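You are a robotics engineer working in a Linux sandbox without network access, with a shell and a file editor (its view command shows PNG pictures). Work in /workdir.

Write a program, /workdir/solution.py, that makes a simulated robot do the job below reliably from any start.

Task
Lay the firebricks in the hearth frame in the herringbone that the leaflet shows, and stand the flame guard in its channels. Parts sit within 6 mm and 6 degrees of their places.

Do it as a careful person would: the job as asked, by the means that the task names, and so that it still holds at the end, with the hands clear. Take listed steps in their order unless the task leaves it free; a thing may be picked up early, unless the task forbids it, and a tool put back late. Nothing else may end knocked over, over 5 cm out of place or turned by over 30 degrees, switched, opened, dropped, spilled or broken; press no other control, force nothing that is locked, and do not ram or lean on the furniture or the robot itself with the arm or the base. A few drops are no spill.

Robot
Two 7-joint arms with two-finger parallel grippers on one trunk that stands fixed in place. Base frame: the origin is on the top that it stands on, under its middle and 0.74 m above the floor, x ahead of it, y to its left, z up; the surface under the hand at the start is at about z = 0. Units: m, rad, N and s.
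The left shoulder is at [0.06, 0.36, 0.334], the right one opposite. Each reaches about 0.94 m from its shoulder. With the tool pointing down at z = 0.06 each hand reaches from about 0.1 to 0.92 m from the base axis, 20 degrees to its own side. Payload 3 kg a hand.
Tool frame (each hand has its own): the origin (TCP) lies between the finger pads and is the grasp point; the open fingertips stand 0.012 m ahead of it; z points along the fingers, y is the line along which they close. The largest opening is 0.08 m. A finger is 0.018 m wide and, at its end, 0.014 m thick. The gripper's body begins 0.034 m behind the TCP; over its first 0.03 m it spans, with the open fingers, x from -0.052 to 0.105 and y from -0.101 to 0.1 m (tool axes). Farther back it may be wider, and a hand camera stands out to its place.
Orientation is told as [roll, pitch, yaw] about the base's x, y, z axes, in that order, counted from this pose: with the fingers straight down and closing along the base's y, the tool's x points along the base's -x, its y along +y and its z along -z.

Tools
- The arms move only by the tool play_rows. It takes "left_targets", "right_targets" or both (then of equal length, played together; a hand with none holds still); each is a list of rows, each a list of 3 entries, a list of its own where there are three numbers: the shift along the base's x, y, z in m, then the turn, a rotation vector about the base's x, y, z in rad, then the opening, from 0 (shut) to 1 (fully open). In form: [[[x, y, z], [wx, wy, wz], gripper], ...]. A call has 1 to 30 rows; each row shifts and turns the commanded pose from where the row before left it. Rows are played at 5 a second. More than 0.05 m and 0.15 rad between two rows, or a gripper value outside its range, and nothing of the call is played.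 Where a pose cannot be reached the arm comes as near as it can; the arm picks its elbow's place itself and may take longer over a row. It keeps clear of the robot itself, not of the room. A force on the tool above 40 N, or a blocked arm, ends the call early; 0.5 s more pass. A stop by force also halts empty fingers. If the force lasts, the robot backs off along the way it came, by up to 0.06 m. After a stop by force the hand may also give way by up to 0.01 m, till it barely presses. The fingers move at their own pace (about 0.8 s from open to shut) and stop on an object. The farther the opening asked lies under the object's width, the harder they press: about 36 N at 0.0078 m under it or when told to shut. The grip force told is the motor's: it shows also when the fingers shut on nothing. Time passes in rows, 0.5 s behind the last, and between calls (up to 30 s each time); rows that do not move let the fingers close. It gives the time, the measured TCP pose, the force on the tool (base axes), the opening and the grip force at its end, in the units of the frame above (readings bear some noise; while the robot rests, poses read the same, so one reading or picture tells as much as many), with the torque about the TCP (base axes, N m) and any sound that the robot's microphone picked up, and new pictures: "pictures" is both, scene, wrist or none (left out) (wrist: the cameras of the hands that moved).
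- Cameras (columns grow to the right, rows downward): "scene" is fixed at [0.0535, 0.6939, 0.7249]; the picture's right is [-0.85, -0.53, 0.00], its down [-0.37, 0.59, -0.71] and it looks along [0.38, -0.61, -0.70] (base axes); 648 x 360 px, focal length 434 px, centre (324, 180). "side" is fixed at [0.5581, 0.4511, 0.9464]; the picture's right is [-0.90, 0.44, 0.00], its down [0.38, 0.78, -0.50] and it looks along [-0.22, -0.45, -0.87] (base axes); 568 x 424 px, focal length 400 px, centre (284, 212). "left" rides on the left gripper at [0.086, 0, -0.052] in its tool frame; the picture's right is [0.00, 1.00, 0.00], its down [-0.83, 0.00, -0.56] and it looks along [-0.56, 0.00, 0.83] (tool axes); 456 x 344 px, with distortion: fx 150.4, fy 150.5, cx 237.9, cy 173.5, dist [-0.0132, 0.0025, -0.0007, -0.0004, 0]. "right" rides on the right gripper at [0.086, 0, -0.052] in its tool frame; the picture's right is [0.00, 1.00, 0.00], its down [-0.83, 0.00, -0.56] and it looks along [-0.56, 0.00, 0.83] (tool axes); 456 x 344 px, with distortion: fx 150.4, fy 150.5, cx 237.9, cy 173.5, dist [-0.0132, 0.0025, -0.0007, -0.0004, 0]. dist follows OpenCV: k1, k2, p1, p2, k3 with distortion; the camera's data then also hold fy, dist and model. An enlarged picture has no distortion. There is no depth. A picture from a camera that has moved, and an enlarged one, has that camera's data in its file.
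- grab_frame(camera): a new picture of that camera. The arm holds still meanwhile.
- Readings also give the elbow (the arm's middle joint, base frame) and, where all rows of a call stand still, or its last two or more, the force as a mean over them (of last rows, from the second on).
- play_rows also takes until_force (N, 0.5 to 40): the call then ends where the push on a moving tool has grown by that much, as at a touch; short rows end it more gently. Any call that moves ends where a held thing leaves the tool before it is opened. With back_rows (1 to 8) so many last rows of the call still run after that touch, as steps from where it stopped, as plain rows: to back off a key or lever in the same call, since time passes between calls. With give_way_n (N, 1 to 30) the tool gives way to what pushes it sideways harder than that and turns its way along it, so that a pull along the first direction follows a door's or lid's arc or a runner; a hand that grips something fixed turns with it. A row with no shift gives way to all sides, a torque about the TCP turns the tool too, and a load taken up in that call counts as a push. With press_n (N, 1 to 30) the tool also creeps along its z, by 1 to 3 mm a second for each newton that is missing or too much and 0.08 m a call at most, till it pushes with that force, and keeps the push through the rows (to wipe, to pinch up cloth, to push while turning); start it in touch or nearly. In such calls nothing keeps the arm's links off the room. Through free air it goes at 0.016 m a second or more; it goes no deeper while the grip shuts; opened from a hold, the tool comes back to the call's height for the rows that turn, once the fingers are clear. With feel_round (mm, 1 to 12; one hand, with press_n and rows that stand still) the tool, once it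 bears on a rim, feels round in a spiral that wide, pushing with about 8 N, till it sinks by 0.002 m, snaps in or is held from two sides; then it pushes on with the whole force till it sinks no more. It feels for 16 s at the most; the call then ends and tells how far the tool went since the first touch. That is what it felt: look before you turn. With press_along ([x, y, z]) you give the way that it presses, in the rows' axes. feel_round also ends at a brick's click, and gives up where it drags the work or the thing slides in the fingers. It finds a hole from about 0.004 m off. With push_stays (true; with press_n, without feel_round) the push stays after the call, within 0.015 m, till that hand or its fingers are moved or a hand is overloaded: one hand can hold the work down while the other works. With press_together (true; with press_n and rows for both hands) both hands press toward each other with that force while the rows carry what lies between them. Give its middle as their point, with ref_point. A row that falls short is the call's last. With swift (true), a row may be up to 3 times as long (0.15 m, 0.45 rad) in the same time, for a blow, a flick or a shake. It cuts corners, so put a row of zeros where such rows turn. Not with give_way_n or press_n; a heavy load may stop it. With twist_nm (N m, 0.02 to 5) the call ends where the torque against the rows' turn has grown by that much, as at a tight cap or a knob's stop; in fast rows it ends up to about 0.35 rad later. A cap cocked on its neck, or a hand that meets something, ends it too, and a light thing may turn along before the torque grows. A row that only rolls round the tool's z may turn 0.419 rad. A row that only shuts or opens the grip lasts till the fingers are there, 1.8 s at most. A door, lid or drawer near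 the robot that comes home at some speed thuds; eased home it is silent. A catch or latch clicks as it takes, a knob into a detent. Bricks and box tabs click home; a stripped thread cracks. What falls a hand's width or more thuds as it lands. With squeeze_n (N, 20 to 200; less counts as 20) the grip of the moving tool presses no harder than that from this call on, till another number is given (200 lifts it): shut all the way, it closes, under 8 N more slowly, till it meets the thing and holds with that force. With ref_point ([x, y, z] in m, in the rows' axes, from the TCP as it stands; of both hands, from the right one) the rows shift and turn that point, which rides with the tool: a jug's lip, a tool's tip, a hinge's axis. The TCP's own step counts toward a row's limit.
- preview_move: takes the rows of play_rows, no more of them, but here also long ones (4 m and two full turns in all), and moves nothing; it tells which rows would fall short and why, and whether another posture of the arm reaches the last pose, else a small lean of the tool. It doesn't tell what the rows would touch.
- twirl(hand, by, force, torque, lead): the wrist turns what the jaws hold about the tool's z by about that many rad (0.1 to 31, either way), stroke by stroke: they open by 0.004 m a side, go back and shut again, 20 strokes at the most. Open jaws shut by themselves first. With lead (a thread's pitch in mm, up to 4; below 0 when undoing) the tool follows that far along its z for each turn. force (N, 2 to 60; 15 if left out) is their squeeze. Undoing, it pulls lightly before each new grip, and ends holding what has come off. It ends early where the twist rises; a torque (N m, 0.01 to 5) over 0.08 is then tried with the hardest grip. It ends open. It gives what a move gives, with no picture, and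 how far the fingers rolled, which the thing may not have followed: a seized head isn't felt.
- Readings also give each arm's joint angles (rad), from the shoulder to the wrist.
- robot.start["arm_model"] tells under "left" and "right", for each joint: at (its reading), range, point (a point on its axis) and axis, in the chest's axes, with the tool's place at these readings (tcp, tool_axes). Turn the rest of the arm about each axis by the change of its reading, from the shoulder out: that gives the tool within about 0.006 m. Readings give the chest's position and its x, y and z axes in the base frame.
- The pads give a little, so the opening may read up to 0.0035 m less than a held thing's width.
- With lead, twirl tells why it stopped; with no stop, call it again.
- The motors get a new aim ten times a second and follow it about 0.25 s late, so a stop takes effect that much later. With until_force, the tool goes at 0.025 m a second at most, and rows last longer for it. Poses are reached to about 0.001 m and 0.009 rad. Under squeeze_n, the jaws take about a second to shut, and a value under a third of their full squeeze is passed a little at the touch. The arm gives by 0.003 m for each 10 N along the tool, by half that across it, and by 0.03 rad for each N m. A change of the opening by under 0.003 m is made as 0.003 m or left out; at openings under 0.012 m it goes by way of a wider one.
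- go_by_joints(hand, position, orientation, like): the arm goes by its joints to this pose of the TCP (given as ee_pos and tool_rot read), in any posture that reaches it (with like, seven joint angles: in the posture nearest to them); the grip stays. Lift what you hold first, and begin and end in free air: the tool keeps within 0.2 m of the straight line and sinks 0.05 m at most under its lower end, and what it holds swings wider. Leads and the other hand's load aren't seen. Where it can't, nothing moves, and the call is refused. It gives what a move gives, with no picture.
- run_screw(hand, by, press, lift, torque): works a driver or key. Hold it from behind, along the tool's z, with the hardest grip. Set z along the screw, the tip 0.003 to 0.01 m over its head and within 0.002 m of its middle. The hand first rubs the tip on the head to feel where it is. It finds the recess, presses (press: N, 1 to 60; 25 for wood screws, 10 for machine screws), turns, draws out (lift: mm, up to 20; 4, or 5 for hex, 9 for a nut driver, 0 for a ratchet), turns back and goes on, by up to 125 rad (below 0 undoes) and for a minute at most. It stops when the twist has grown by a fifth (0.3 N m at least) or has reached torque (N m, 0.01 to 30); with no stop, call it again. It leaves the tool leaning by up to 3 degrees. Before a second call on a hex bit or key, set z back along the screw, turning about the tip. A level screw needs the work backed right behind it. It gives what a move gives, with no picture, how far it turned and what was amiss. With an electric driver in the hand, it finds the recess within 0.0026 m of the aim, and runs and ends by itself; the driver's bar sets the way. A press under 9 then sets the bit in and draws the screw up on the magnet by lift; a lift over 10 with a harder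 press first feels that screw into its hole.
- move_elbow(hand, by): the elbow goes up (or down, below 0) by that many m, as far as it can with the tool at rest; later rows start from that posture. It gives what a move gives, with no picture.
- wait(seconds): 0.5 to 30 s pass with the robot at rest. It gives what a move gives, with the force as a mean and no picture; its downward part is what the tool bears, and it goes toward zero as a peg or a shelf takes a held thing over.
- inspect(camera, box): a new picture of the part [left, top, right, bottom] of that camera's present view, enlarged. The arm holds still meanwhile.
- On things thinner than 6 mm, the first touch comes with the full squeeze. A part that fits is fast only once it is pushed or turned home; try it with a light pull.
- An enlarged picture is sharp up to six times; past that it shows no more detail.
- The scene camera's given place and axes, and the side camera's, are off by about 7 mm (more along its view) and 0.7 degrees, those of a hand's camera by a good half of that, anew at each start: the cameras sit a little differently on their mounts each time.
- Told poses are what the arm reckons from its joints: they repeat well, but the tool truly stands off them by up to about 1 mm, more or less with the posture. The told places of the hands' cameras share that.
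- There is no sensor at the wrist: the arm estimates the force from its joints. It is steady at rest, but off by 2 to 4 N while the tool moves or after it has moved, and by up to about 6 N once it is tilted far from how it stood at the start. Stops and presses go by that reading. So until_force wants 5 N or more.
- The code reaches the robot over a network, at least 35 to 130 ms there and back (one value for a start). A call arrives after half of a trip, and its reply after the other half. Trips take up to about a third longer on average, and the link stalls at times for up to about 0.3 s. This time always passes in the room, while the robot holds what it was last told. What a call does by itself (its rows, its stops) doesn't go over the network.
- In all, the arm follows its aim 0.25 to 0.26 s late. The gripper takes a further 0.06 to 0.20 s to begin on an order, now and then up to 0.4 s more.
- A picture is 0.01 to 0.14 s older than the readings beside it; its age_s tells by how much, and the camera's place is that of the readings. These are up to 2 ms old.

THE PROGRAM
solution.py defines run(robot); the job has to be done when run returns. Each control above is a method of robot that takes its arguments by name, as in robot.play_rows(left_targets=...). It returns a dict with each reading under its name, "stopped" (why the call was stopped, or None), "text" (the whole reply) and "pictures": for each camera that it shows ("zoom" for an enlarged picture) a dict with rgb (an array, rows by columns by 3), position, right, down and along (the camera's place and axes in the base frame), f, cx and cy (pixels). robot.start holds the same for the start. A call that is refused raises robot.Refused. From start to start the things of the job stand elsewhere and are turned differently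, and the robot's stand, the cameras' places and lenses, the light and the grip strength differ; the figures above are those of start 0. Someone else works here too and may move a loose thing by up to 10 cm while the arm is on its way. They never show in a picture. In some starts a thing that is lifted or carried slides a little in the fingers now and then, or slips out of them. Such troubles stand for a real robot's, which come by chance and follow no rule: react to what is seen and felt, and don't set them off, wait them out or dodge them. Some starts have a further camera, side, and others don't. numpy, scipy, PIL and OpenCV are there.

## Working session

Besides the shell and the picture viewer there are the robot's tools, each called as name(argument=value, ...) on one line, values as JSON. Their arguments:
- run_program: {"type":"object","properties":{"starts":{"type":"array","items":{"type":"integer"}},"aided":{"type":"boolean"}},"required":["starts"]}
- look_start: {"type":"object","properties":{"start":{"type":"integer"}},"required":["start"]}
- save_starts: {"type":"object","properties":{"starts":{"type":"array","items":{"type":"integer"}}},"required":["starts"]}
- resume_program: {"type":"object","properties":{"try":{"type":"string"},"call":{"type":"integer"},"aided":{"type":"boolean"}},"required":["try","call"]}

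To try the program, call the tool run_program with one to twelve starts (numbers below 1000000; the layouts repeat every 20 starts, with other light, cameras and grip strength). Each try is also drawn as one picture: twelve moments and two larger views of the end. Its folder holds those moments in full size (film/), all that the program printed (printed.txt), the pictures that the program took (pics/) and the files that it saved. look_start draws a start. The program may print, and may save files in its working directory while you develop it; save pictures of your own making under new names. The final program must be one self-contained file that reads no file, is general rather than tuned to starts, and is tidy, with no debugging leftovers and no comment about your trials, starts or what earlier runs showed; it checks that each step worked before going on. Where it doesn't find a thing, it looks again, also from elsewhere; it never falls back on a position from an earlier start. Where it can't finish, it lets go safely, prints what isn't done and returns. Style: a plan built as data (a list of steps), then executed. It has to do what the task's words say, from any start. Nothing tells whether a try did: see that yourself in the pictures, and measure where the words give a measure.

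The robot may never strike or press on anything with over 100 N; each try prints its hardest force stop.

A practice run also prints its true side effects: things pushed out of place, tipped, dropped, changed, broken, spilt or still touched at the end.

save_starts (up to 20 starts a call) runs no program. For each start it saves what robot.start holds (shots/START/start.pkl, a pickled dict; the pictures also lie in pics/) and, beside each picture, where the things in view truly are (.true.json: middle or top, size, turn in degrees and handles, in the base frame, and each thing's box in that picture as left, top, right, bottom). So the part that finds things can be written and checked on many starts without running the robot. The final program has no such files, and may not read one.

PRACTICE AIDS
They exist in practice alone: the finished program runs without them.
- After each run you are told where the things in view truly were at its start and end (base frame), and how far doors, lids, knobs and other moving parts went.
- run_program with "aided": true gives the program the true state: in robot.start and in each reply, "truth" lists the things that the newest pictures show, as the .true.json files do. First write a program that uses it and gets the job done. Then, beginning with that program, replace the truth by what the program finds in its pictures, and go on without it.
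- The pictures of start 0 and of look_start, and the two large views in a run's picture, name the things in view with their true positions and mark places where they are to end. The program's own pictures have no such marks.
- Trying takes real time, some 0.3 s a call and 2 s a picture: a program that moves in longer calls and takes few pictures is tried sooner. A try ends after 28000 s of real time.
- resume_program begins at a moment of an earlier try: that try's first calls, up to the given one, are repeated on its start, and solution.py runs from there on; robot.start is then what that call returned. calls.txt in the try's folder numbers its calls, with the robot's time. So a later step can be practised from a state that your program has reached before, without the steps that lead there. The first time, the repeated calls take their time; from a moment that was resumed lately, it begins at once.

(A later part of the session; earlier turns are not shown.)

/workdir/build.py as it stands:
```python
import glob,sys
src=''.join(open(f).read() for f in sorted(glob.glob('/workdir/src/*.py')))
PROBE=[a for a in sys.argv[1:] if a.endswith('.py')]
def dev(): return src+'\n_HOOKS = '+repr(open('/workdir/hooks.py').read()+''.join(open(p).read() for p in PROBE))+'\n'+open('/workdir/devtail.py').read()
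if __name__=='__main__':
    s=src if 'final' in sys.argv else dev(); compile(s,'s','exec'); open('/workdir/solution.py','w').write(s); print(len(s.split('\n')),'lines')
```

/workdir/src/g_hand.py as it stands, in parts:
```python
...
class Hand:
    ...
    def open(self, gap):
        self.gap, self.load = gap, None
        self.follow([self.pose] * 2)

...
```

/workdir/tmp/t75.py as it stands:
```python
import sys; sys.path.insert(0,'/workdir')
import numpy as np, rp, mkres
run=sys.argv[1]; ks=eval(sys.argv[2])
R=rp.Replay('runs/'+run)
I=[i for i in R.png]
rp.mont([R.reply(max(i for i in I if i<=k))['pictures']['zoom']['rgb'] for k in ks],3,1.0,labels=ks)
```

```bash
cd /workdir && cat src/h_survey.py
```

```text
# ---------------------------------------------------------------------------------- looking round

BOARDS = {"right": 0.28, "left": 0.91}      # about how far from the side wall the parts boards lie


def patch(x, y, half_x, half_y):
    return np.array([x, y, 0.02]) + CORNERS * (half_x, half_y, 0)


class Survey:
    """Finds the room and the things in it, and keeps the scene up to date."""

    def __init__(self, scene, left, right):
        self.scene, self.left, self.right = scene, left, right
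        self.places, self.leaflet_views = [], []
        self.wall_known = self.frame_known = self.parts_known = self.checked = False
        self.rounds = 0

    def views_from(self, hand, tools, points):
        """Views of the points from each of the tool poses that the hand can get to."""
        hand.other.park()
        hand.gap, views = MAX_OPENING, []
        for tool in tools:
            if hand.shell.at(tool).gap_to(self.scene.obstacles()) > 0.012 and hand.effort(tool) < np.inf:
                hand.go(tool)
                views += hand.views(points)
        if not views:
            raise Trouble(f"the {hand.side} hand finds no place to look from")
        return views

    def read_leaflet(self):
        hand = self.right
        hand.other.park()
        for x, y in ((0.42, -0.15), (0.38, -0.28), (0.38, 0.0), (0.32, -0.15)):
            hand.go(tool_pose(x, y, 0.27, 0, -0.45))
            wide = hand.look()
            for rough in red_patches(wide)[:3]:
                close = hand.look(wide.at_height(rough, PANEL[:, 2]))
                for corners in red_patches(close)[:1]:
                    places = read_pattern(close, corners)
                    if places:
                        self.places, self.leaflet_views = laying_order(places), [wide]
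                        self.scene.leaflet = Body(SHEET, leaflet_pose(close, corners), "mirror")
                        return
        raise Trouble("the leaflet's plan cannot be made out")

    def find_frame(self):
        scene = self.scene
        y = scene.leaflet.position[1]
        for x, aside, yaw in ((0.35, 0, 0), (0.33, -0.12, 0.6), (0.33, 0.12, -0.3)):
            views = self.views_from(self.right, [aimed_at((x, y + aside, 0), yaw, 0.45, 0.33)], patch(x, y + aside, 0.2, 0.25))
            before = [scene.frame.pose] if self.left.calibrated else []
            guesses = [guess for guess in frame_guesses(views, scene.leaflet.boxes) if all(angle(guess, old) < np.pi / 2 for old in before)]
            self.frame_known = (bool(before) and self.fit_hearth(views, before, (0.005,), 0.8)
                                or self.fit_hearth(views, before + guesses, (0.01, 0.005), 0.65))
            if self.frame_known:
                return
        raise Trouble("the hearth frame is not to be seen")

    def fit_hearth(self, views, guesses, searches, enough):
        """Fits the frame, with the bricks that lie in it, from each guess. Keeps the best fit if its agreement is enough."""
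        scene, fits = self.scene, []
        hiders = scene.hiders(scene.frame, *scene.laid.values())
        for guess in guesses:
            frame = Body(FRAME, flat_pose(*guess[:2, 3], 0, yaw_of(guess)), "iron")
            bricks = [new_brick(brick.cells, frame.pose @ inverse(scene.frame.pose) @ brick.pose) for brick in scene.laid.values()]
            for search in searches:
                fit_edges(views, {frame: spread(search / 2, 0.001, 0.003, 3 * search), **{brick: IN_PLACE for brick in bricks}}, hiders, search, frame)
            fits.append([frame, *bricks])
        frame, *bricks = best = max(fits, key=agreement)
        if agreement(best) < enough:
            return False
        scene.frame = frame
        for laid, brick in zip(scene.laid.values(), bricks):
            laid.pose = brick.pose
        return True

    def follow_hearth(self, views):
        if not self.fit_hearth(views, [self.scene.frame.pose], (0.004,), 0.5):
            raise Trouble("the frame is not where it was")

    def frame_views(self, hand, stands):
        frame = self.scene.frame
        x, y, _ = frame.position - hand.arm.shoulder
        tools = [aimed_at(frame.position, np.arctan2(y, x) / 2 + yaw, pitch, 0.25) for yaw, pitch in stands]
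        return self.views_from(hand, tools, frame.boxes.corners())

    def calibrate(self, hand):
        """Finds how the hand's camera sits on its mount, and makes sure which way round the frame lies, from views of the frame."""
        scene, fits = self.scene, []
        views = self.frame_views(hand, ((0.9, 0.35), (0, 0.1), (-0.9, 0.35)))
        stances, hiders = {view.stance: STANCE_ERROR for view in views}, scene.hiders(scene.frame)
        for turn in (np.eye(4), flat_pose(0, 0.012, 0, np.pi)):
            frame = Body(FRAME, flat_pose(*scene.frame.position[:2], 0, yaw_of(scene.frame.pose)) @ turn, "iron")
            for search, more in ((0.012, {}), (0.005, {}), (0.002, stances)):
                fit_edges(views, {frame: ON_TABLE, hand.mount: MOUNT_ERROR, **more}, hiders, search)
            fits.append((frame, hand.mount.pose))
            for correction in (hand.mount, *stances):
                correction.pose = np.eye(4)
        frame, mount = max(fits, key=lambda fit: fit[0].match)
        if frame.match < 0.85 or len(views) < 4:
            raise Trouble(f"the {hand.side} camera's views of the frame do not agree")
        scene.frame, hand.mount.pose, hand.calibrated = frame, mount, True
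        if hand is self.right:
            fit_edges(self.leaflet_views + views[::2], {scene.leaflet: spread(0.008, 0.0005, 0.002, 0.03)}, Boxes(), 0.012)

    def find_wall(self):
        for x, y, pitch in ((0.38, -0.34, 0.35), (0.42, -0.30, 0.55), (0.36, -0.30, 0.15)):
            self.right.other.park()
            self.right.go(aimed_at((x, y, 0), 0, pitch, 0.33))
            wall = find_side_wall(self.right.look())
            if wall:
                self.scene.wall, self.wall_known = wall, True
                return
        raise Trouble("the side wall is not to be seen")

    def board_middle(self, hand):
        return np.array([0.37, self.scene.wall + BOARDS[hand.side], BOARD_TOP])

    def board_views(self, hand):
        """Views of the hand's side of the table; from elsewhere in each round."""
        x, y, _ = self.board_middle(hand)
        inward, height = -np.sign(y) * (0.0, 0.5, 0.25)[self.rounds % 3], (0.0, 0.05, 0.1)[self.rounds % 3]
        tools = [aimed_at((x + ahead, y, 0), inward, pitch, 0.31 + height) for ahead, pitch in ((0.05, 0.55), (-0.01, 0.2))]
        return self.views_from(hand, tools, patch(x, y, 0.17, 0.22))

    def hearth_views(self):
        return self.frame_views(self.right, ((0.5, 0.45), (-0.4, 0.3)))

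    def check_bricks(self, views):
        """A brick that is seen not to lie at its place counts as loose again."""
        scene = self.scene
        self.follow_hearth(views)
        for place, brick in list(scene.laid.items()):
            covered = scene.guard and not scene.guard_stands and scene.guard.boxes.gap_to(brick.boxes) < 0.02
            if not covered and not self.is_seated(views, place, brick):
                del scene.laid[place]
                self.parts_known = False

    def check_hearth(self):
        self.check_bricks(self.hearth_views())
        self.checked = self.scene.guard_stands and len(self.scene.laid) == len(self.places)

    def find_guard(self, areas):
        """Looks for the guard in its holders on a board, in the frame's channels, and then anywhere."""
        scene = self.scene
        scene.guard, scene.guard_stands, scene.guard_waits = None, False, False
        hiders = scene.leaflet.boxes + scene.frame.boxes.grown(0.01)
        fits = [fit_in_holders(views, guess, hiders) for views, area in areas[:2] for guess in standing_guesses(views, hiders, area, posts=True)]
        guard, holders = max(fits, key=lambda fit: agreement(fit, 60))
        if agreement([guard, holders], 60) > 0.6 and guard.match > 0.6:
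            scene.guard, scene.holders, scene.guard_waits = guard, holders, True
        else:
            scene.guard = find_fallen_guard(areas, scene.leaflet.boxes)

    def find_parts(self):
        """Checks which places are filled, and finds the guard and all bricks that are not in place."""
        scene = self.scene
        right, middle, left = self.board_views(self.right), self.hearth_views(), self.board_views(self.left)
        self.rounds += 1
        y = scene.frame.position[1]
        areas = [(right, (0.10, 0.66, -0.72, y - 0.1)), (left, (0.10, 0.66, y + 0.1, 0.72)), (middle, (0.10, 0.60, y - 0.2, y + 0.2))]
        if not scene.guard_stands:
            self.find_guard(areas)
        self.check_bricks(middle)
        scene.loose = []
        for (lie, top), (views, area) in itertools.product(((FLAT, 0.028), (FLAT, 0.048), (ON_SIDE, 0.053)), areas):
            known = scene.loose + list(scene.laid.values())
            wanted = {cells: count - sum(brick.cells == cells for brick in known) for cells, count in BRICKS.items()}
            if any(wanted.values()):
                scene.loose += find_bricks(views, wanted, known, scene.hiders(*known), lie, top, area)
        for place, brick in itertools.product(self.places, list(scene.loose)):
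            if (place not in scene.laid and brick.cells == place.cells and distance(brick.pose, scene.frame.pose @ place.pose) < 0.012
                    and self.is_seated(middle, place, brick)):
                scene.loose.remove(brick)
                scene.laid[place] = brick
        self.parts_known = bool(scene.guard) and len(scene.loose) + len(scene.laid) == len(self.places) or self.rounds % 3 == 0

    @staticmethod
    def guard_views(hand, guard):
        """Views of the standing guard's face and of its two ends."""
        hand.other.park()
        hand.gap = MAX_OPENING
        hand.travel([(aimed_at(guard.position, yaw_of(guard.pose) + side * (np.pi / 2 + aside), pitch, 0.2), ())
                     for side in (-1, 1) for aside, pitch in ((0, 0), (0.25, 0.2), (-0.25, 0.2))])
        ends = [apply(guard.pose, CORNERS * (0.02, 0.02, 0.03) + (side * 0.105, 0, 0)) for side in (-1, 1)]
        return [hand.look(points) for points in (guard.boxes.grown(0.01).corners(), *ends)]

    def measure_guard(self, views):
        """Finds exactly where the guard is, in its holders or elsewhere."""
        scene = self.scene
        if scene.guard_waits:
            scene.guard, scene.holders = fit = fit_in_holders(views, scene.guard.pose, scene.hiders(scene.guard, scene.holders))
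        else:
            refit(views, scene.guard, lengthwise(scene.guard), FALLEN / 5, scene.hiders(scene.guard), 0.005)
            fit = [scene.guard]
        if agreement(fit) < 0.7:
            raise Trouble("the guard is not where it was")

    def guard_stands(self, hand):
        """Looks whether the guard stands in the frame's channels."""
        scene, guard = self.scene, self.scene.guard
        views = self.guard_views(hand, guard)
        fit_edges(views, {guard: spread(0.0015, 0.001, 0.01, 0.005)}, scene.hiders(guard), 0.003)
        off = inverse(scene.frame.pose @ GUARD_IN_FRAME) @ guard.pose
        scene.guard_stands = guard.match > 0.65 and np.linalg.norm(off[:3, 3]) < 0.004 and tilt_of(off) < 0.05
        return scene.guard_stands

    def is_seated(self, views, place, brick):
        """Fits the brick to the views, and tells whether it lies flat at its place. One that was seen to do so gets the benefit of a doubt."""
        hiders, seat = self.scene.hiders(brick), self.scene.frame.pose @ place.pose
        off = inverse(seat) @ brick.pose
        flat = new_brick(brick.cells, seat @ flat_pose(*off[:2, 3], 0, yaw_of(off)))
        refit(views, flat, [seat], spread(0.001, 0.0004, 0.003, 0.02), hiders, 0.002)
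        if flat.match < 0.95:
            x, y, _ = 0.15 * brick.half
            leaning = [seat @ pose((0, 0, lift), 0.15 * np.array(axis)) for lift, axis in ((y, (1, 0, 0)), (y, (-1, 0, 0)), (x, (0, 1, 0)), (x, (0, -1, 0)))]
            for other_poses, margin in (([], 0.2 if place in self.scene.laid else 0.0), (leaning, 0.2)):
                refit(views, brick, other_poses, spread(0.001, 0.002, 0.04, 0.02), hiders, 0.003)
                if brick.match > flat.match + margin and brick.boxes.corners()[:, 2].max() > seat[2, 3] + HALF_HEIGHT + 0.005:
                    return False
        off = inverse(seat) @ flat.pose
        if not is_brick(views, flat, hiders) or np.hypot(*off[:2, 3]) > 0.005 or abs(wrap(yaw_of(off), place.cells * np.pi / 2)) > 0.08:
            return False
        brick.pose, brick.match, brick.seen = seat @ flat_pose(*off[:2, 3], 0, yaw_of(off)), flat.match, flat.seen
        return True
```

```bash
cd /workdir && cat src/f_find.py; cat rp.py; grep -n "find_guard" runs/040_start62/out.txt | sed -n '7,30p' | grep "waits True" | cut -c1-150
```

```text
# ---------------------------------------------------------------------------------- finding things

GRID = 0.002
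WORKTOP = (0.10, 0.66, -0.70, 0.70)
LOOSE = spread(0.005, 0.006, 0.15, 0.08)
ON_TABLE = spread(0.004, 0.0003, 0.001, 0.02)
IN_PLACE = spread(0.0004, 0.0001, 0.001, 0.004)
FALLEN = np.array([0.008, 0.008, 0.008, 0.3, 0.1, 0.1])
PINCHED = np.array([0.003, 0.002, 0.0005, 0.01, 0.01, 0.1])
IN_POSTS = np.array([0.0007, 0.0003, 0.0002, 0.01, 0.001, 0.002])


class PlanView:
    """Pictures laid onto a level plane, on a grid whose rows go with x and whose columns go with y."""

    def __init__(self, views, z, hiders, area=WORKTOP):
        x, y = np.meshgrid(np.arange(area[0], area[1], GRID), np.arange(area[2], area[3], GRID), indexing="ij")
        self.views, self.points = views, np.dstack([x, y, np.full(x.shape, z)])
        self.pixels = [view.project(self.points)[0] for view in views]
        self.shown = np.array([view.shows(self.points, hiders) for view in views])

    def layers(self, image_of):
        return np.array([read(image_of(view), pixels) for view, pixels in zip(self.views, self.pixels)])

    @staticmethod
    def agreed(layers, valid, otherwise=0.0):
        """The least value that any valid layer gives."""
        return np.where(valid.any(0), np.where(valid, layers, np.inf).min(0), otherwise).astype(np.float32)

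    def mean(self, layers):
        return ((layers * self.shown).sum(0) / np.maximum(self.shown.sum(0), 1)).astype(np.float32)

    def peaks(self, terms, turns, count):
        """The best (score, pose) of a pattern. Each term is (image, weight, spans to cover, spans to leave out)."""
        size = int(np.hypot(*np.abs([span for term in terms for span in term[2]]).reshape(-1, 2, 2).max((0, 2))) / GRID) + 1
        u, v = np.mgrid[-size:size + 1, -size:size + 1] * GRID
        best, best_turn = np.full(self.points.shape[:2], -9.0), np.zeros(self.points.shape[:2])
        for turn in turns:
            x, y = u * np.cos(turn) + v * np.sin(turn), v * np.cos(turn) - u * np.sin(turn)

            def within(spans):
                return sum((x >= x0) & (x <= x1) & (y >= y0) & (y <= y1) for x0, x1, y0, y1 in spans) > 0

            score = 0
            for image, weight, cover, leave in terms:
                mask = (within(cover) > within(leave)).astype(np.float32)
                score = score + cv2.filter2D(image, -1, weight * mask / mask.sum(), borderType=cv2.BORDER_CONSTANT)
            best_turn[score > best] = turn
            best = np.maximum(best, score)
        tops = np.argwhere(best >= cv2.dilate(best, np.ones((9, 9))))
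        tops = tops[np.argsort(-best[tuple(tops.T)])[:count]]
        return [(best[i, j], flat_pose(*self.points[i, j], best_turn[i, j])) for i, j in tops]


def oblong(half_x, half_y, more=0.0):
    return [(-half_x - more, half_x + more, -half_y - more, half_y + more)]


def darkness(view):
    return np.clip((0.62 - view.grey / view.bright) / 0.3, 0, 1) * (view.redness < RED_LEVEL)


def clay(view):
    return np.clip((view.redness - RED_LEVEL) / 0.1 + 0.5, 0, 1)


def creases(view):
    log = np.log(view.grey + 15)
    return np.minimum(np.hypot(*np.gradient(log)) / 0.06, 1)


def refit(views, body, other_poses, uncertainty, hiders, search):
    """Fits the body from where it is thought to be. Unless that is borne out well, it tries the other poses too and keeps the best fit."""
    fits = []
    for guess in (body.pose, *other_poses):
        fits.append(Body(body.shape, guess, body.finish))
        for reach in (search, search / 2):
            fit_edges(views, {fits[-1]: uncertainty}, hiders, reach)
        if fits[0].match > 0.95:
            break
    best = max(fits, key=lambda fit: agreement([fit]))
    vars(body).update(vars(best))


def frame_guesses(views, hiders):
    """Rough poses that the frame may have: an oblong of iron, or of iron and bricks, with its channels at either side."""
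    plan = PlanView(views, 0.014, hiders)
    filled = plan.agreed(np.maximum(plan.layers(darkness), plan.layers(clay)), plan.shown)
    outline = oblong(0.130, 0.114)
    terms = [(filled, 1.0, outline, oblong(0.130, 0.114, -0.008)), (filled, -1.0, oblong(0.130, 0.114, 0.010), outline)]
    _, middle = plan.peaks(terms, np.arange(0, np.pi, 0.04), 1)[0]
    return [middle @ flat_pose(0, 0, -0.014, turn) @ pose((0, back, 0)) for turn in (0, np.pi) for back in (-0.002, -0.009, -0.016)]


def standing_guesses(views, hiders, area, ground=BOARD_TOP, posts=False):
    """Where the guard may stand: a bright line, and if there are `posts`, a dark one under each end."""
    low, high = (PlanView(views, ground + z, hiders, area) for z in (POST_HEIGHT / 2, 2 * GUARD.halves[0, 2]))
    dark = cv2.morphologyEx(-low.mean(low.layers(lambda view: np.log(view.rgb[..., 0] + 15))), cv2.MORPH_TOPHAT, np.ones((15, 15)))
    dark = np.minimum(dark / 0.8, 1) * low.mean(1 - low.layers(clay))
    bright = high.mean([cv2.morphologyEx(layer, cv2.MORPH_TOPHAT, np.ones((5, 5)))
                        for layer in high.layers(lambda view: np.log(view.rgb[..., 2] + 15))])
    bright = np.minimum(bright / 0.2, 1)
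    terms = [(bright, 1.0, oblong(0.11, 0.0015), []), (bright, -1.0, oblong(0.11, 0.01), oblong(0.11, 0.005))]
    if posts:
        ends = [(-0.114, -0.098, -0.005, 0.005), (0.098, 0.114, -0.005, 0.005)]
        terms += [(dark, 1.0, ends, []), (dark, -1.0, oblong(0.08, 0.01), []), (high.agreed(high.layers(clay), high.shown), -1.0, oblong(0.11, 0.003), [])]
    return [raised(top, -GUARD.halves[0, 2]) for _, top in high.peaks(terms, np.arange(0, np.pi, 0.015), 5 if posts else 16)]


def lying_guesses(views, hiders, area, ground):
    """Where the guard may lie: a smooth oblong that is neither clay nor iron."""
    plan = PlanView(views, ground + 2 * GUARD.halves[0, 1], hiders, area)
    face = GUARD.halves[0, ::2]
    edges = plan.mean([cv2.dilate(layer, np.ones((3, 3))) for layer in plan.layers(creases)])
    other = plan.mean(np.maximum(plan.layers(clay), plan.layers(darkness)))
    terms = [(edges, 1.0, oblong(*face, 0.002), oblong(*face, -0.002)), (edges + other, -1.0, oblong(*face, -0.008), [])]
    return [at @ ON_SIDE for _, at in plan.peaks(terms, np.arange(0, np.pi, 0.025), 5)]


def fit_in_holders(views, guess, hiders):
    """The guard and its holders, fitted from a guess of the guard's pose."""
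    guard, holders = Body(GUARD, guess, "mirror"), Body(POSTS, guess @ inverse(GUARD_IN_POSTS), "iron")
    for search in (0.008, 0.003):
        fit_edges(views, {holders: ON_TABLE, guard: IN_POSTS}, hiders, search, holders)
    return guard, holders


def plainness(body):
    """How strongly the body's edges showed in its last fit, from 0 to 1."""
    return body.contrast * body.match * min(body.seen / 350, 1)


def find_fallen_guard(areas, hiders):
    """The likeliest guard that stands, leans or lies anywhere. Each area comes with its own views; all views judge a guess."""
    all_views, guards = [view for views, _ in areas for view in views], []
    for (views, area), ground, guesser in itertools.product(areas, (0.004, 0.016, FLOOR + 2 * HALF_HEIGHT), (standing_guesses, lying_guesses)):
        for guess in guesser(views, hiders, area, ground):
            guards.append(Body(GUARD, guess, "mirror"))
            refit(views, guards[-1], [], FALLEN, hiders, 0.008)
    guards = [guard for guard in guards if plainness(guard) > 0.25]
    for guard in guards:
        fit_edges(all_views, {guard: FALLEN / 5}, hiders, 0.003)
    guards = sorted(guards, key=plainness)[-10:]
    for guard in guards:
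        leaning = [guard.pose @ pose((0, 0, side * 0.03)) @ pose(turn=(roll, 0, 0)) @ pose((0, 0, -side * 0.03))
                   for side in (-1, 1) for roll in (-0.8, -0.4, 0.4, 0.8)]
        refit(all_views, guard, leaning + lengthwise(guard), FALLEN, hiders, 0.008)
    return max((guard for guard in guards if plainness(guard) > 0.5), key=plainness, default=None)


def lengthwise(guard):
    return [guard.pose @ pose((along, 0, 0)) for along in (-0.03, -0.015, 0.015, 0.03)]


def find_side_wall(view):
    """The y at which the top meets the wall on the right, which shows as a dark line along its whole length; None if there is none."""
    plan = PlanView([view], 0.0, Boxes(), (0.14, 0.48, -0.80, -0.48))
    shade = cv2.blur(plan.layers(lambda view: np.log(view.grey + 15))[0], (1, 9))
    line = np.percentile(plan.shown[0] * cv2.morphologyEx(shade, cv2.MORPH_BLACKHAT, np.ones((1, 11))), 25, axis=0)
    return plan.points[0, line.argmax(), 1] if line.max() > 0.08 else None


def find_bricks(views, wanted, known, hiders, lie, top, area):
    """Bricks other than the known ones that lie flat or on a side, with their tops near this height; `wanted` says how many of each length."""
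    guesses, found, behind = [], [], boxes_of(known)
    plan = PlanView(views, top, hiders + behind, area)
    telling = plan.shown.copy()
    for view, layer in zip(views, telling):
        layer[layer] = ~behind.hide(view.at_height(view.project(plan.points[layer])[0], 0.0), view.eye)
    red = plan.layers(clay)
    red = np.where(telling.any(0), plan.agreed(red, telling), 0.6 * plan.agreed(red, plan.shown))
    edges = plan.mean([cv2.dilate(layer, np.ones((2, 2))) for layer in plan.layers(creases)])
    for cells in (c for c in wanted if wanted[c] > 0):
        *face, half_height = new_brick(cells, lie).boxes.corners().max(0)
        terms = [(red, 1.0, oblong(*face, -0.001), []), (red, -0.45, oblong(*face, 0.006), oblong(*face, 0.001)),
                 (edges, 0.4, oblong(*face, 0.0015), oblong(*face, -0.0015)), (edges, -0.4, oblong(*face, -0.005), [])]
        turns = np.arange(0, np.pi / 2 if np.isclose(*face) else np.pi, np.pi / 40)
        guesses += [(score + 0.1 * cells, new_brick(cells, raised(at, -half_height) @ lie))
                    for score, at in plan.peaks(terms, turns, 8 + 3 * wanted[cells]) if score > 0.4]
    for _, brick in sorted(guesses, key=lambda guess: -guess[0]):
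        if sum(b.cells == brick.cells for b in found) >= wanted[brick.cells] or brick.boxes.gap_to(boxes_of(found)) < -0.008:
            continue
        others = boxes_of(found) + behind
        fit_edges(views, {brick: LOOSE}, hiders + others, 0.007)
        if is_brick(views, brick, hiders + others) and brick.boxes.gap_to(others) > -0.005:
            found.append(brick)
    for brick in found:
        try_rolling(views, brick, hiders + boxes_of(other for other in found if other is not brick))
    return found


def try_rolling(views, brick, hiders):
    """Where a brick's fit leaves a doubt, tries how it fits leaning or on a side, and keeps that if it is clearly better."""
    if brick.match < 0.95:
        level, other = levelled(brick.pose), replace(brick)
        rolled = [level @ turn @ pose(turn=(roll, 0, 0)) for turn in half_turns(brick) for roll in (0.5, 1.0, 1.5)]
        refit(views, other, [resting(brick, at, 0.004) for at in (level, *rolled)], LOOSE, hiders, 0.01)
        if agreement([other]) > agreement([brick]) + 0.04:
            vars(brick).update(vars(other))


def is_brick(views, brick, hiders):
    """Whether the views bear out a fitted brick: its edges are there, and its top is red all over."""
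    top = apply(brick.pose, FILLING[FILLING[:, 2] > 0] * (brick.half - (0.005, 0.005, -0.0003)))
    shown = np.array([view.shows(top, hiders) for view in views])
    red = shown & (np.array([read(view.redness, view.project(top)[0]) for view in views]) > 0.7 * RED_LEVEL)
    return brick.match > 0.6 and brick.seen > 20 and shown.sum() > 30 and red.any(0).sum() > 0.93 * shown.any(0).sum()


def red_patches(view):
    """The corners of the red patches that might be the leaflet's plan of the hearth, the squarest first."""
    mask = cv2.morphologyEx((view.redness > RED_LEVEL).astype(np.uint8), cv2.MORPH_CLOSE, np.ones((int(view.focal / 100) + 2,) * 2))
    patches = []
    for contour in cv2.findContours(mask, cv2.RETR_EXTERNAL, cv2.CHAIN_APPROX_NONE)[0]:
        pixels = contour[:, 0].astype(float)
        rays = view.rays(pixels)
        right, up = -rays[:, 1] / rays[:, 0], rays[:, 2] / rays[:, 0]
        corners = pixels[[(s * right + t * up).argmax() for t in (-1, 1) for s in (-1, 1)]]
        corners += 0.5 * np.sign(corners - corners.mean(0))
        points = view.at_height(corners, PANEL[:, 2])
        misfit = np.abs((points - points.mean(0)) - (PANEL - PANEL.mean(0))).max()
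        if misfit < 0.02:
            patches.append((misfit, corners))
    return [corners for _, corners in sorted(patches, key=lambda patch: patch[0])]


def leaflet_pose(view, corners):
    points = view.at_height(corners, PANEL[:, 2])
    x, y, _ = points[0] + points[2] - points[1] - points[3]
    turn = flat_pose(0, 0, 0, np.arctan2(-x, y))
    return shifted(turn, points.mean(0) - apply(turn, PANEL.mean(0)))


def read_pattern(view, corners):
    """The places of the bricks, from the light joints in the leaflet's plan; None where they cannot be made out."""
    size = 40
    to_plan = cv2.getPerspectiveTransform(corners.astype(np.float32), np.float32([(0, 0), (COLUMNS, 0), (0, ROWS), (COLUMNS, ROWS)]) * size)
    plan = cv2.warpPerspective(view.rgb[..., 1], to_plan, (COLUMNS * size, ROWS * size))
    borders = []
    for row, column, (columns, rows) in itertools.product(range(ROWS), range(COLUMNS), ((2, 1), (1, 2))):
        if column + columns <= COLUMNS and row + rows <= ROWS:
            pair = plan[row * size:(row + rows) * size, column * size:(column + columns) * size]
            profile = (pair if columns == 2 else pair.T)[8:-8, size - 12:size + 12].mean(0)
            borders.append((profile[6:-6].max() - np.median(profile), Place(column, row, columns, rows)))
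    borders.sort(key=lambda border: border[0])
    places = [place for _, place in borders[:BRICKS[2]]]
    covered = {(p.column + i, p.row + j) for p in places for i in range(p.columns) for j in range(p.rows)}
    if len(covered) < 2 * BRICKS[2] or borders[BRICKS[2]][0] < 1.5 * borders[BRICKS[2] - 1][0]:
        return None
    return places + [Place(i, j, 1, 1) for i in range(COLUMNS) for j in range(ROWS) if (i, j) not in covered]


"""Offline replay: replay(run, upto, cap) runs the dev build on the logged replies."""
import pickle,glob,cv2,numpy as np,sys,os,io,types
sys.path.insert(0,'/workdir')
import build,dv
from dv import mont,draw
class Stop(BaseException): pass
class Replay:
    replay=True
    class Refused(Exception): pass
    def __init__(s,run,upto=10**9):
        s.start,s.log=pickle.load(open(f'{run}/log.pkl','rb')); s.k=0; s.upto=upto; s.first=s.start if 'arm_model' in s.start and 'left' in s.start['pictures'] else pickle.load(open(sorted(glob.glob('runs/*_start'+run.split('start')[1]+'/log.pkl'))[0],'rb'))[0]
        z=sorted(glob.glob(f'{run}/pics/*_zoom.png'),key=lambda f:int(os.path.basename(f).split('_')[0]))
        ks=[k for k,c in enumerate(s.log) if c[0]=='inspect']; s.png=dict(zip(ks,z[len(z)-len(ks):]))
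    def reply(s,k):
        r=dict(s.log[k][2])
        if k in s.png: r['pictures']={'zoom':dict(r['pictures']['zoom'],rgb=cv2.imread(s.png[k])[...,::-1].copy())}
        return r
    def __getattr__(s,name):
        def call(**kw):
            if s.k>=min(s.upto,len(s.log)): raise Stop()
            n,a,r=s.log[s.k]
            if n!=name: print('DIVERGED at',s.k,n,name); raise Stop()
            s.k+=1
            if isinstance(r,str): raise s.Refused(r)
            return s.reply(s.k-1)
        return call
def module(out=None,code=None):
    m=types.ModuleType('sol'); sys.modules['sol']=m; exec(compile(open(code).read() if code else build.dev(),'solution.py','exec'),m.__dict__); m._D['out']=out or io.StringIO(); m._D['replay']=True; dv.G=m.__dict__; return m
def replay(run,upto=10**9,out=None,setup=None,own=True):
    m=module(out,own and f'{run}/solution.py'); J=m.Job; box={}
    class Job(J):
        def __init__(s,r): J.__init__(s,r); box['job']=s
    m.Job=Job
    if setup: setup(m)
    try: m.run(Replay(run,upto))
    except Stop: pass
    return m,box['job']
def view_at(m,R,k,mount,cast=None):
    """The view of log entry k (an inspect call)."""
    r=R.reply(k); side=R.log[k][1]['camera']; p=r['pictures']['zoom']
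    if cast is None: cast=float(np.median(m.redness_of(R.first['pictures'][side]['rgb'])))
    v=m.View(p,cast,mount,m.Correction(),m.Boxes())
    v.hand=(m.finger_boxes(next(c[2][side+'_opening'] for c in R.log[k::-1] if side+'_opening' in c[2] and not isinstance(c[2],str))).grown(0.0015)+m.PALM).at(v.told@m.inverse(m.CAMERA)); v.reply=r; v.side=side; return v
271:[687] find_guard (483.5,-392.4,37.7 y96.6 t0.7) m0.98/289 err[-0.5 -1.4 -0.3] -0.4/0.7 waits True truth [([0.484, -0.391, 0.038], -83.0, 0, [0.008
316:[808] find_guard (386.6,-513.1,38.0 y8.8 t0.3) m0.82/275 err[  -6.4 -470.1   10. ] 30.8/-89.7 waits True truth [([0.393, -0.043, 0.028], -22.0, 90
474:[1092] find_guard (387.0,-513.0,38.0 y8.8 t0.1) m0.86/275 err[   3. -497.   10.] 5.8/-89.9 waits True truth [([0.384, -0.016, 0.028], 3.0, 90, [0.
542:[1198] find_guard (386.7,-513.0,38.0 y8.8 t0.1) m0.86/274 err[   0.7 -511.    10. ] 22.8/-89.9 waits True truth [([0.386, -0.002, 0.028], -14.0, 9
```

```bash
cd /workdir && sed -n '/^\[58[0-9]\]/,/^\[610\]/p' runs/040_start65/out.txt | cut -c1-190 | grep -v "STOP" | head -50
```

```text
[580] take True opening 0.0479 q[-0.2  0.5  0.4  2.2 -0.2  0.7 -0.9] 9s
[582] check_hold tool-in-brick (-12.3,-0.9,14.2 y-179.6 t0.9) 1(541.4,225.1,53.0 y-72.7 t14.4) m0.98/275 err[ 0.4 -0.9 -0. ] -0.7/0.4 0s
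[586] check_hold tool-in-brick (-6.9,-0.9,14.1 y-179.6 t18.4) 1(230.6,3.5,46.0 y-82.7 t19.4) m0.84/161 err[0.6 0.5 3. ] 0.3/19.4 2s
[586] follow_hearth (341.1,-60.9,-0.3 y7.3 t0.1) m0.85/109 err[ 1.   0.  -0.3] 0.3/0.1 0s
[586] aim [-0.5 -0.4] free [-1.1  0.9 -0. ] 0s
[589] check_hold tool-in-brick (-12.0,-0.5,14.7 y-179.7 t0.6) 1(227.9,3.3,38.7 y-82.7 t18.7) m0.91/193 err[ 0.9  0.3 -0.3] 0.3/-0.3 2s
[589] follow_hearth (341.0,-61.0,-0.5 y7.3 t0.1) m0.91/109 err[ 0.9 -0.  -0.5] 0.3/0.1 0s
[589] aim [-0.6 -0.4] free [-1.1  0.9 -0. ] 0s
[592] check_hold tool-in-brick (-6.7,-1.0,13.6 y-179.6 t18.8) 1(228.3,4.4,46.7 y-82.7 t19.3) m0.85/165 err[0.3 1.4 3.7] 0.3/19.3 2s
[592] follow_hearth (340.9,-61.1,-0.3 y7.3 t0.1) m0.91/109 err[ 0.8 -0.2 -0.3] 0.3/0.1 0s
[592] aim [-0.5 -0.4] free [-1.1  0.9 -0. ] 0s
[595] check_hold tool-in-brick (-12.1,-0.8,14.6 y-179.6 t0.8) 1(227.5,3.4,38.8 y-82.8 t19.4) m0.93/192 err[ 0.5  0.4 -0.2] 0.2/0.4 3s
[595] follow_hearth (341.1,-61.0,-0.2 y7.3 t0.1) m0.91/109 err[ 0.9 -0.1 -0.2] 0.3/0.1 0s
[595] aim [-0.5 -0.4] free [-1.1  0.9 -0. ] 0s
[598] check_hold tool-in-brick (-11.4,-0.8,14.6 y-179.8 t2.1) 1(228.6,3.4,42.5 y-82.5 t2.8) m0.77/190 err[0.6 0.4 0.5] 0.5/2.8 2s
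[598] follow_hearth (341.0,-61.1,-0.2 y7.4 t0.1) m0.79/119 err[ 0.8 -0.2 -0.3] 0.4/0.1 0s
[598] aim [-0.5 -0.4] free [-1.1  0.9 -0. ] 0s
[601] check_hold tool-in-brick (-12.0,-0.6,14.4 y-179.7 t1.1) 1(227.1,3.4,42.3 y-82.7 t3.1) m0.88/194 err[0.1 0.4 0.3] 0.3/0.1 4s
[601] follow_hearth (340.8,-61.1,-0.1 y7.3 t0.1) m0.76/123 err[ 0.6 -0.2 -0.1] 0.3/0.1 1s
[601] aim [-0.5 -0.4] free [-1.1  0.9 -0. ] 0s
[604] check_hold tool-in-brick (-15.6,-1.0,15.2 y-179.7 t14.1) 1(228.1,3.0,38.9 y-82.7 t13.0) m0.79/170 err[ 1.1  1.  -4.1] 0.3/12.0 4s
[604] follow_hearth (340.9,-61.1,-0.3 y7.3 t0.1) m0.74/130 err[ 0.8 -0.1 -0.3] 0.3/0.1 0s
[604] aim [-0.5 -0.3] free [-1.1  0.9 -0. ] 0s
[605] bring TROUBLE the brick does not go into its place
[605] lay TROUBLE the brick does not go into its place
[610] DROP at (228.0,3.7,80.8 y-82.4 t0.1) clay
```

```bash
cd /workdir && cat src/e_view.py
```

```text
# ---------------------------------------------------------------------------------- pictures and edge fits

RED_LEVEL = 0.14
CAMERA = pose((0.086, 0, -0.052)) @ pose(turn=(0, -0.597, 0)) @ pose(turn=(0, 0, np.pi / 2))    # in the tool frame
PALM = Boxes.spanning((-0.028, 0.028, -0.11, 0.11, -0.12, -0.032))
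ROUNDING = {"clay": 0.0015, "iron": 0.0, "mirror": 0.0005}      # radius of the edges
SHADOW = 0.001                                                  # by which its shadow widens the iron's foot
EDGES = [(k, (k + 1) % 3, (k + 2) % 3, s, t) for k in range(3) for s in (-1, 1) for t in (-1, 1)]


@dataclass(eq=False)
class Correction:
    """What a camera's told pose is off by: for all its pictures (its mount), or for those from one pose (its stance)."""
    pose: np.ndarray = field(default_factory=lambda: np.eye(4))


def redness_of(rgb, cast=0.0):
    """About 0.28 higher on the bricks than on wood, iron and stone: in shade, and in light so bright that it bleaches them."""
    red, green, blue = cv2.split(cv2.GaussianBlur(np.asarray(rgb, np.float32), (0, 0), 1.0) + 12)
    bleached = np.clip((green - 117) / 80, 0, 1.4) * np.clip(4 - 5 * blue / red, 0, 1)
    return (np.log(red) - 1.55 * np.log(green) + 0.55 * np.log(blue) - cast) * (1 + bleached)


def aimed_at(point, yaw, pitch, reach):
    """The tool pose from which the hand camera has the point in the middle of its picture, `reach` away."""
    tool = tool_pose(0, 0, 0, yaw, pitch)
    return shifted(tool, point - apply(tool @ CAMERA, (0, 0, reach)))


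class View:
    """An undistorted picture of a hand camera with its colour cast; `hand` are the parts of the hand that stand in its way."""

    def __init__(self, picture, cast, mount, stance, hand):
        self.told = pose(picture["position"])
        self.told[:3, :3] = Rotation.from_matrix(np.array([picture["right"], picture["down"], picture["along"]]).T).as_matrix()
        self.mount, self.stance, self.hand = mount, stance, hand
        self.focal, self.centre = picture["f"], np.array([picture["cx"], picture["cy"]]) - 0.5
        self.rgb = cv2.GaussianBlur(np.asarray(picture["rgb"], np.float32), (0, 0), 0.7)
        self.redness = redness_of(picture["rgb"], cast)
        self.grey = self.rgb.mean(2)
        self.bright = np.percentile(self.grey, 80)
        self.size = np.array(self.grey.shape[::-1])

    @property
    def camera(self):
        return self.told @ self.stance.pose @ self.mount.pose

    @property
    def eye(self):
        return self.camera[:3, 3]

    def project(self, points):
        """Pixels of points, and their depths."""
        local = apply(inverse(self.camera), points)
        return self.focal * local[..., :2] / np.maximum(local[..., 2:], 1e-3) + self.centre, local[..., 2]

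    def rays(self, pixels):
        pixels = np.asarray(pixels, float)
        return np.concatenate([(pixels - self.centre) / self.focal, np.ones_like(pixels[..., :1])], -1) @ self.camera[:3, :3].T

    def at_height(self, pixels, z):
        """The points at height z that the pixels show."""
        rays = self.rays(pixels)
        return self.eye + rays * ((z - self.eye[2]) / np.minimum(rays[..., 2], -1e-3))[..., None]

    def shows(self, points, hiders, border=2.0):
        """Which points lie in the picture and are not behind the hand or the hiders."""
        pixels, depth = self.project(points)
        inside = (depth > 0.02) & ((pixels >= border) & (pixels <= self.size - 1 - border)).all(-1)
        inside[inside] = ~(self.hand + hiders).hide(points[inside], self.eye)
        return inside


def read(image, pixels):
    """The image's values at pixels (..., 2)."""
    flat = np.asarray(pixels, np.float32).reshape(-1, 2)
    padded = np.resize(flat, (len(flat) // 1000 + 1, 1000, 2))
    values = cv2.remap(image, padded, None, cv2.INTER_LINEAR, borderMode=cv2.BORDER_REPLICATE)
    return values.reshape(-1, *image.shape[2:])[:len(flat)].reshape(pixels.shape[:-1] + image.shape[2:])


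def edge_samples(view, body, others):
    """Points on the body's edges that the view shows: points, normals in the picture, which are outline and which border its top."""
    eye, samples, boxes = view.eye, [], body.boxes
    for a, half in zip(boxes.poses, boxes.halves):
        for k, i, j, s, t in EDGES:
            middle = a[:3, 3] + s * half[i] * a[:3, i] + t * half[j] * a[:3, j]
            front, back = sorted((s * a[:3, i], t * a[:3, j]), key=lambda normal: (normal @ (eye - middle) <= 0, -normal[2]))
            sight, scale = unit(eye - middle), view.focal / np.linalg.norm(eye - middle)
            outline = back @ sight <= 0
            narrowest = 2 * scale * min(s * a[:3, i] @ sight * half[j], t * a[:3, j] @ sight * half[i])
            count = int(min(40 + 200 * half[k], (half[k] - 0.001) * scale / 2))
            if front @ sight <= 0 or count < 2 or (not outline and (body.finish == "iron" or narrowest < 4)):
                continue
            across = np.cross(a[:3, k], sight)
            bulge = unit(across * np.sign(across @ (front + back)) if outline else front + back)
            line = middle + np.linspace(-1, 1, count + 2)[1:-1, None] * (half[k] - 0.001) * a[:3, k]
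            inset = ROUNDING[body.finish] * (bulge - front - back) + SHADOW * (body.finish == "iron" and middle[2] < 0.002) * front
            traits = np.r_[inset, a[:3, k], back, outline, front[2] > 0.7]
            samples.append(np.c_[line, np.tile(traits, (count, 1))])
    sharp, inset, along, outward, flags = np.split(np.concatenate(samples or [np.zeros((0, 14))]), [3, 6, 9, 12], axis=1)
    pixels, depth = view.project(sharp)
    normals = unit(view.project(sharp + 1e-4 * along)[0] - pixels + 1e-12)[:, ::-1] * (1, -1)
    normals *= np.sign(((view.project(sharp + 1e-4 * outward)[0] - pixels) * normals).sum(1))[:, None]
    keep = view.shows(sharp + 0.0003 * unit(eye - sharp), others + boxes.grown(-0.0002), 4)
    tests = [(view.hand, 2.5, 1.0)]
    if body.finish == "iron":
        tests += [(boxes, 0.2, 1.6), (boxes + others, 2.5, 1.6), (others, -3.0, 1.6)]
    for things, aside, beyond in tests:
        keep[keep] = ~things.hide(eye + view.rays((pixels + aside * normals)[keep]) * beyond * depth[keep, None], eye)
    return (sharp + inset)[keep], normals[keep], *(flags[keep].T > 0)


def find_edges(view, pixels, normals, outline, top, finish, reach):
    """For each pixel, the offset along its normal of the most fitting edge, and that edge's strength (0 to 1)."""
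    step, flank = 0.5, 6
    offsets = np.arange(-np.ceil(reach) - 3.5, np.ceil(reach) + 3.51, step)
    lines = pixels[:, None] + offsets[:, None] * normals[:, None]
    strips = lines + np.array([-1.5, 0, 1.5])[:, None, None, None] * (normals[:, ::-1] * (1, -1))[:, None]
    rgb, redness = read(view.rgb, strips).mean(0), read(view.redness, strips).mean(0)
    slope = np.gradient(rgb, step, axis=1)
    steep = np.linalg.norm(slope, axis=2)
    inner, outer = (np.clip((np.roll(redness, n, 1) - RED_LEVEL) / 0.12 + 0.5, 0, 1) for n in (flank, -flank))
    contrast = steep / (np.maximum(np.roll(rgb, flank, 1), np.roll(rgb, -flank, 1)).mean(2) + 20)
    darker = slope.sum(2) < 0
    if finish == "clay":
        against_other = inner * (1 - outer) * np.minimum(contrast / 0.04, 1) * (0.8 + np.minimum(contrast, 0.4) / 2)
        against_red = inner * np.minimum(contrast / 0.15, 1) * np.where(darker, 1.0, 0.7)
        score = np.where(outline[:, None], np.maximum(against_other, 0.55 * against_red), 0.8 * against_red * outer)
        unshaded = np.roll(rgb[..., 0], flank, 1) / np.maximum.accumulate(rgb[..., 0] + 1, 1)
        score *= np.where(top[:, None], np.clip((unshaded - 0.5) / 0.3, 0.05, 1), 1)
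    elif finish == "iron":
        score = ~darker * (1 - inner) * np.minimum(contrast / 0.3, 1) * np.minimum(np.roll(rgb, -flank, 1).mean(2) / (0.55 * view.bright), 1) ** 2
    else:
        score = np.minimum(contrast / 0.12, 1)
    peak = (steep >= np.roll(steep, 1, 1)) & (steep > np.roll(steep, -1, 1)) & (np.abs(offsets) <= reach)
    best = (peak * score * np.exp(-0.7 * (offsets / reach) ** 2)).argmax(1).clip(1, len(offsets) - 2)
    rows = np.arange(len(pixels))
    before, at, after = (steep[rows, best + n] for n in (-1, 0, 1))
    fine = 0.5 * (before - after) / np.minimum(before - 2 * at + after, -1e-6)
    return offsets[best] + step * fine.clip(-1, 1), (peak * score)[rows, best]


def spread(across, height, lean, yaw):
    """Standard deviations of a pose, in its own axes: shifts along x, y, z and turns about them."""
    return np.array([across, across, height, lean, lean, yaw])


STANCE_ERROR = spread(0.0005, 0.0005, 0.0015, 0.0015)
MOUNT_ERROR = spread(0.004, 0.005, 0.01, 0.01)
BLEED = 0.3             # pixels by which a bright ground eats into an outline


def agreement(bodies, few=10):
    """The share of the bodies' edge points that their last fit found, less a little where there were few."""
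    return sum(body.match * body.seen for body in bodies) / (sum(body.seen for body in bodies) + few)


def fit_edges(views, spreads, hiders, search, carrier=None):
    """Moves bodies so that their edges lie on those in the views, looking `search` metres to either side.

    `spreads` gives the uncertainty of each body, and of each camera correction that is to be fitted along.
    A `carrier` is one of the bodies on which all the others ride.
    Sets each body's `seen`, the number of edge points in view, `match`, the share of them that were found, and their mean `contrast`.
    """
    parts = list(spreads)
    bodies = [part for part in parts if isinstance(part, Body)]
    prior = 1 / np.concatenate(list(spreads.values())) ** 2
    moved = np.zeros(len(prior))
    for body in bodies:
        body.match, body.seen = 0.0, 0
    for share in (1.0, 0.7, 0.45, 0.25, 0.12, 0.0):
        found = []
        for body in bodies:
            others = boxes_of(b for b in bodies if b is not body) + hiders
            for view in views:
                if not view.shows(apply(body.pose, FILLING * np.abs(body.shape.corners()).max(0)), Boxes(), -20).any():
                    continue
                points, normals, outline, top = edge_samples(view, body, others)
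                if not len(points):
                    continue
                pixels, depth = view.project(points)
                reach = float(np.clip(share * search * view.focal / np.median(depth), 2.5, 40))
                miss, strength = find_edges(view, pixels, normals, outline, top, body.finish, reach)
                miss += outline * BLEED * (body.finish != "mirror")
                pull = np.c_[normals * view.focal, -((pixels - view.centre) * normals).sum(1)] / depth[:, None]
                pull = pull @ view.camera[:3, :3].T
                row = np.zeros((len(points), len(parts), 6))
                for part in (body, carrier, view.stance, view.mount):
                    if part in spreads:
                        axes, sign = (part.pose, 1) if part in bodies else (view.camera, -1)
                        local = sign * pull @ axes[:3, :3]
                        row[:, parts.index(part)] = np.c_[local, np.cross(apply(inverse(axes), points), local)]
                found.append((row.reshape(len(points), -1), miss, strength, outline, np.full(len(points), parts.index(body)),
                              np.full(len(points), 0.3 * reach)))
        if not found:
            return
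        rows, misses, strengths, outlines, owners, scales = map(np.concatenate, zip(*found))
        change = np.zeros(len(prior))
        for loosen in (3.0, 2.0, 1.4, 1.0, 1.0):
            trust = strengths / (1 + ((misses - rows @ change) / (loosen * scales)) ** 2) ** 1.5 / 1.5 ** 2
            change = np.linalg.solve(rows.T @ (trust[:, None] * rows) + np.diag(prior), rows.T @ (trust * misses) - prior * moved)
        moved += change
        for part, (shift, turn) in zip(parts, change.reshape(-1, 2, 3)):
            step = part.pose @ pose(shift, turn) @ inverse(part.pose)
            for rider in bodies if part is carrier else [part]:
                rider.pose = tidy(step @ rider.pose)
    hits = (np.abs(misses - rows @ change) < 1.8) & (strengths > 0.15)
    for body in bodies:
        own = (owners == parts.index(body)) & (outlines | hits)
        body.seen = int(own.sum())
        body.match, body.contrast = (float(values[own].sum() / max(body.seen, 1)) for values in (hits, hits * strengths))
```

```bash
cd /workdir && cat > tmp/t81.py <<'E'
import re,glob,numpy as np
rows=[]
for f in sorted(glob.glob('runs/0[2-4]*/out.txt')):
    if int(f[5:8])<22: continue
    for l in open(f):
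        m=re.match(r'\[(\d+)\] check_hold tool-in-brick \(([-\d.]+),([-\d.]+),([-\d.]+) y([-\d.]+) t([\d.]+)\) (\d)\(.*?t([\d.]+)\) m([\d.]+)/(\d+) err\[(.*?)\] ([-\d.]+)/([-\d.]+)',l)
        if m:
            e=[float(v) for v in m[11].split()]
            rows.append((f[5:-8],int(m[1]),float(m[2]),float(m[5]),float(m[6]),int(m[7]),float(m[9]),e,float(m[13])))
print(len(rows))
bad=[r for r in rows if abs(r[8])>3 or np.linalg.norm(r[7])>3]
for r in bad: print(r)
for c in (1,2):
  for lo,hi in((0,4),(4,9),(9,16),(16,40)):
    ms=[r[6] for r in rows if r[5]==c and lo<=abs(r[2])<hi]
    if ms: print(c,lo,len(ms),np.percentile(ms,[1,10,50]))
E
python tmp/t81.py; python tmp/t75.py 040_start65 "[581,585,588,597]"
```

```text
688
('031_start52', 529, 16.0, 179.5, 0.0, 2, 0.99, [2.6, -1.7, 0.6], -0.4)
('032_start55', 108, -1.1, -179.7, 7.5, 1, 0.88, [0.6, -0.9, -2.3], 7.6)
('032_start55', 114, -0.4, -179.5, 6.9, 1, 0.87, [0.7, -0.1, -2.0], 7.6)
('032_start60', 457, -4.0, -179.9, 17.9, 1, 0.86, [-0.7, 0.8, -3.5], 16.7)
('032_start60', 463, -4.9, -179.8, 18.6, 1, 0.89, [-0.7, 0.2, -5.0], 17.4)
('032_start60', 469, -4.5, -179.8, 18.2, 1, 0.91, [-0.6, 0.5, -4.3], 16.9)
('032_start60', 475, -4.8, -179.6, 17.7, 1, 0.91, [-0.4, -0.3, -4.2], 16.4)
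('034_start57', 181, -0.1, -179.9, 0.5, 2, 0.99, [-0.5, 0.9, -0.5], -179.5)
('034_start57', 185, 0.1, 180.0, 0.6, 2, 0.99, [-0.8, 1.1, -1.1], -179.6)
('040_start64', 695, -11.7, 179.7, 1.0, 1, 0.9, [-0.6, 0.5, -0.3], -127.9)
('040_start64', 699, -11.4, 179.5, 0.9, 1, 0.86, [-0.7, 0.5, 0.3], -179.7)
('040_start65', 586, -6.9, -179.6, 18.4, 1, 0.84, [0.6, 0.5, 3.0], 19.4)
('040_start65', 592, -6.7, -179.6, 18.8, 1, 0.85, [0.3, 1.4, 3.7], 19.3)
('040_start65', 604, -15.6, -179.7, 14.1, 1, 0.79, [1.1, 1.0, -4.1], 12.0)
('040_start67', 703, 0.1, -179.6, 1.1, 1, 0.99, [0.6, 0.3, -0.0], -164.1)
('040_start67', 707, 0.7, -179.8, 0.7, 1, 0.89, [0.5, 0.3, 1.0], -178.1)
('040_start67', 710, 0.5, -179.7, 0.6, 1, 0.95, [-0.1, 0.2, -0.0], -177.8)
1 0 203 [0.87 0.91 0.99]
1 4 9 [0.8408 0.848  0.91  ]
1 9 31 [0.776 0.88  0.98 ]
1 16 2 [0.9604 0.964  0.98  ]
2 0 347 [0.8646 0.94   0.99  ]
2 4 8 [0.8828 0.908  1.    ]
2 9 21 [0.864 0.9   0.98 ]
2 16 67 [0.923 0.96  0.99 ]
```

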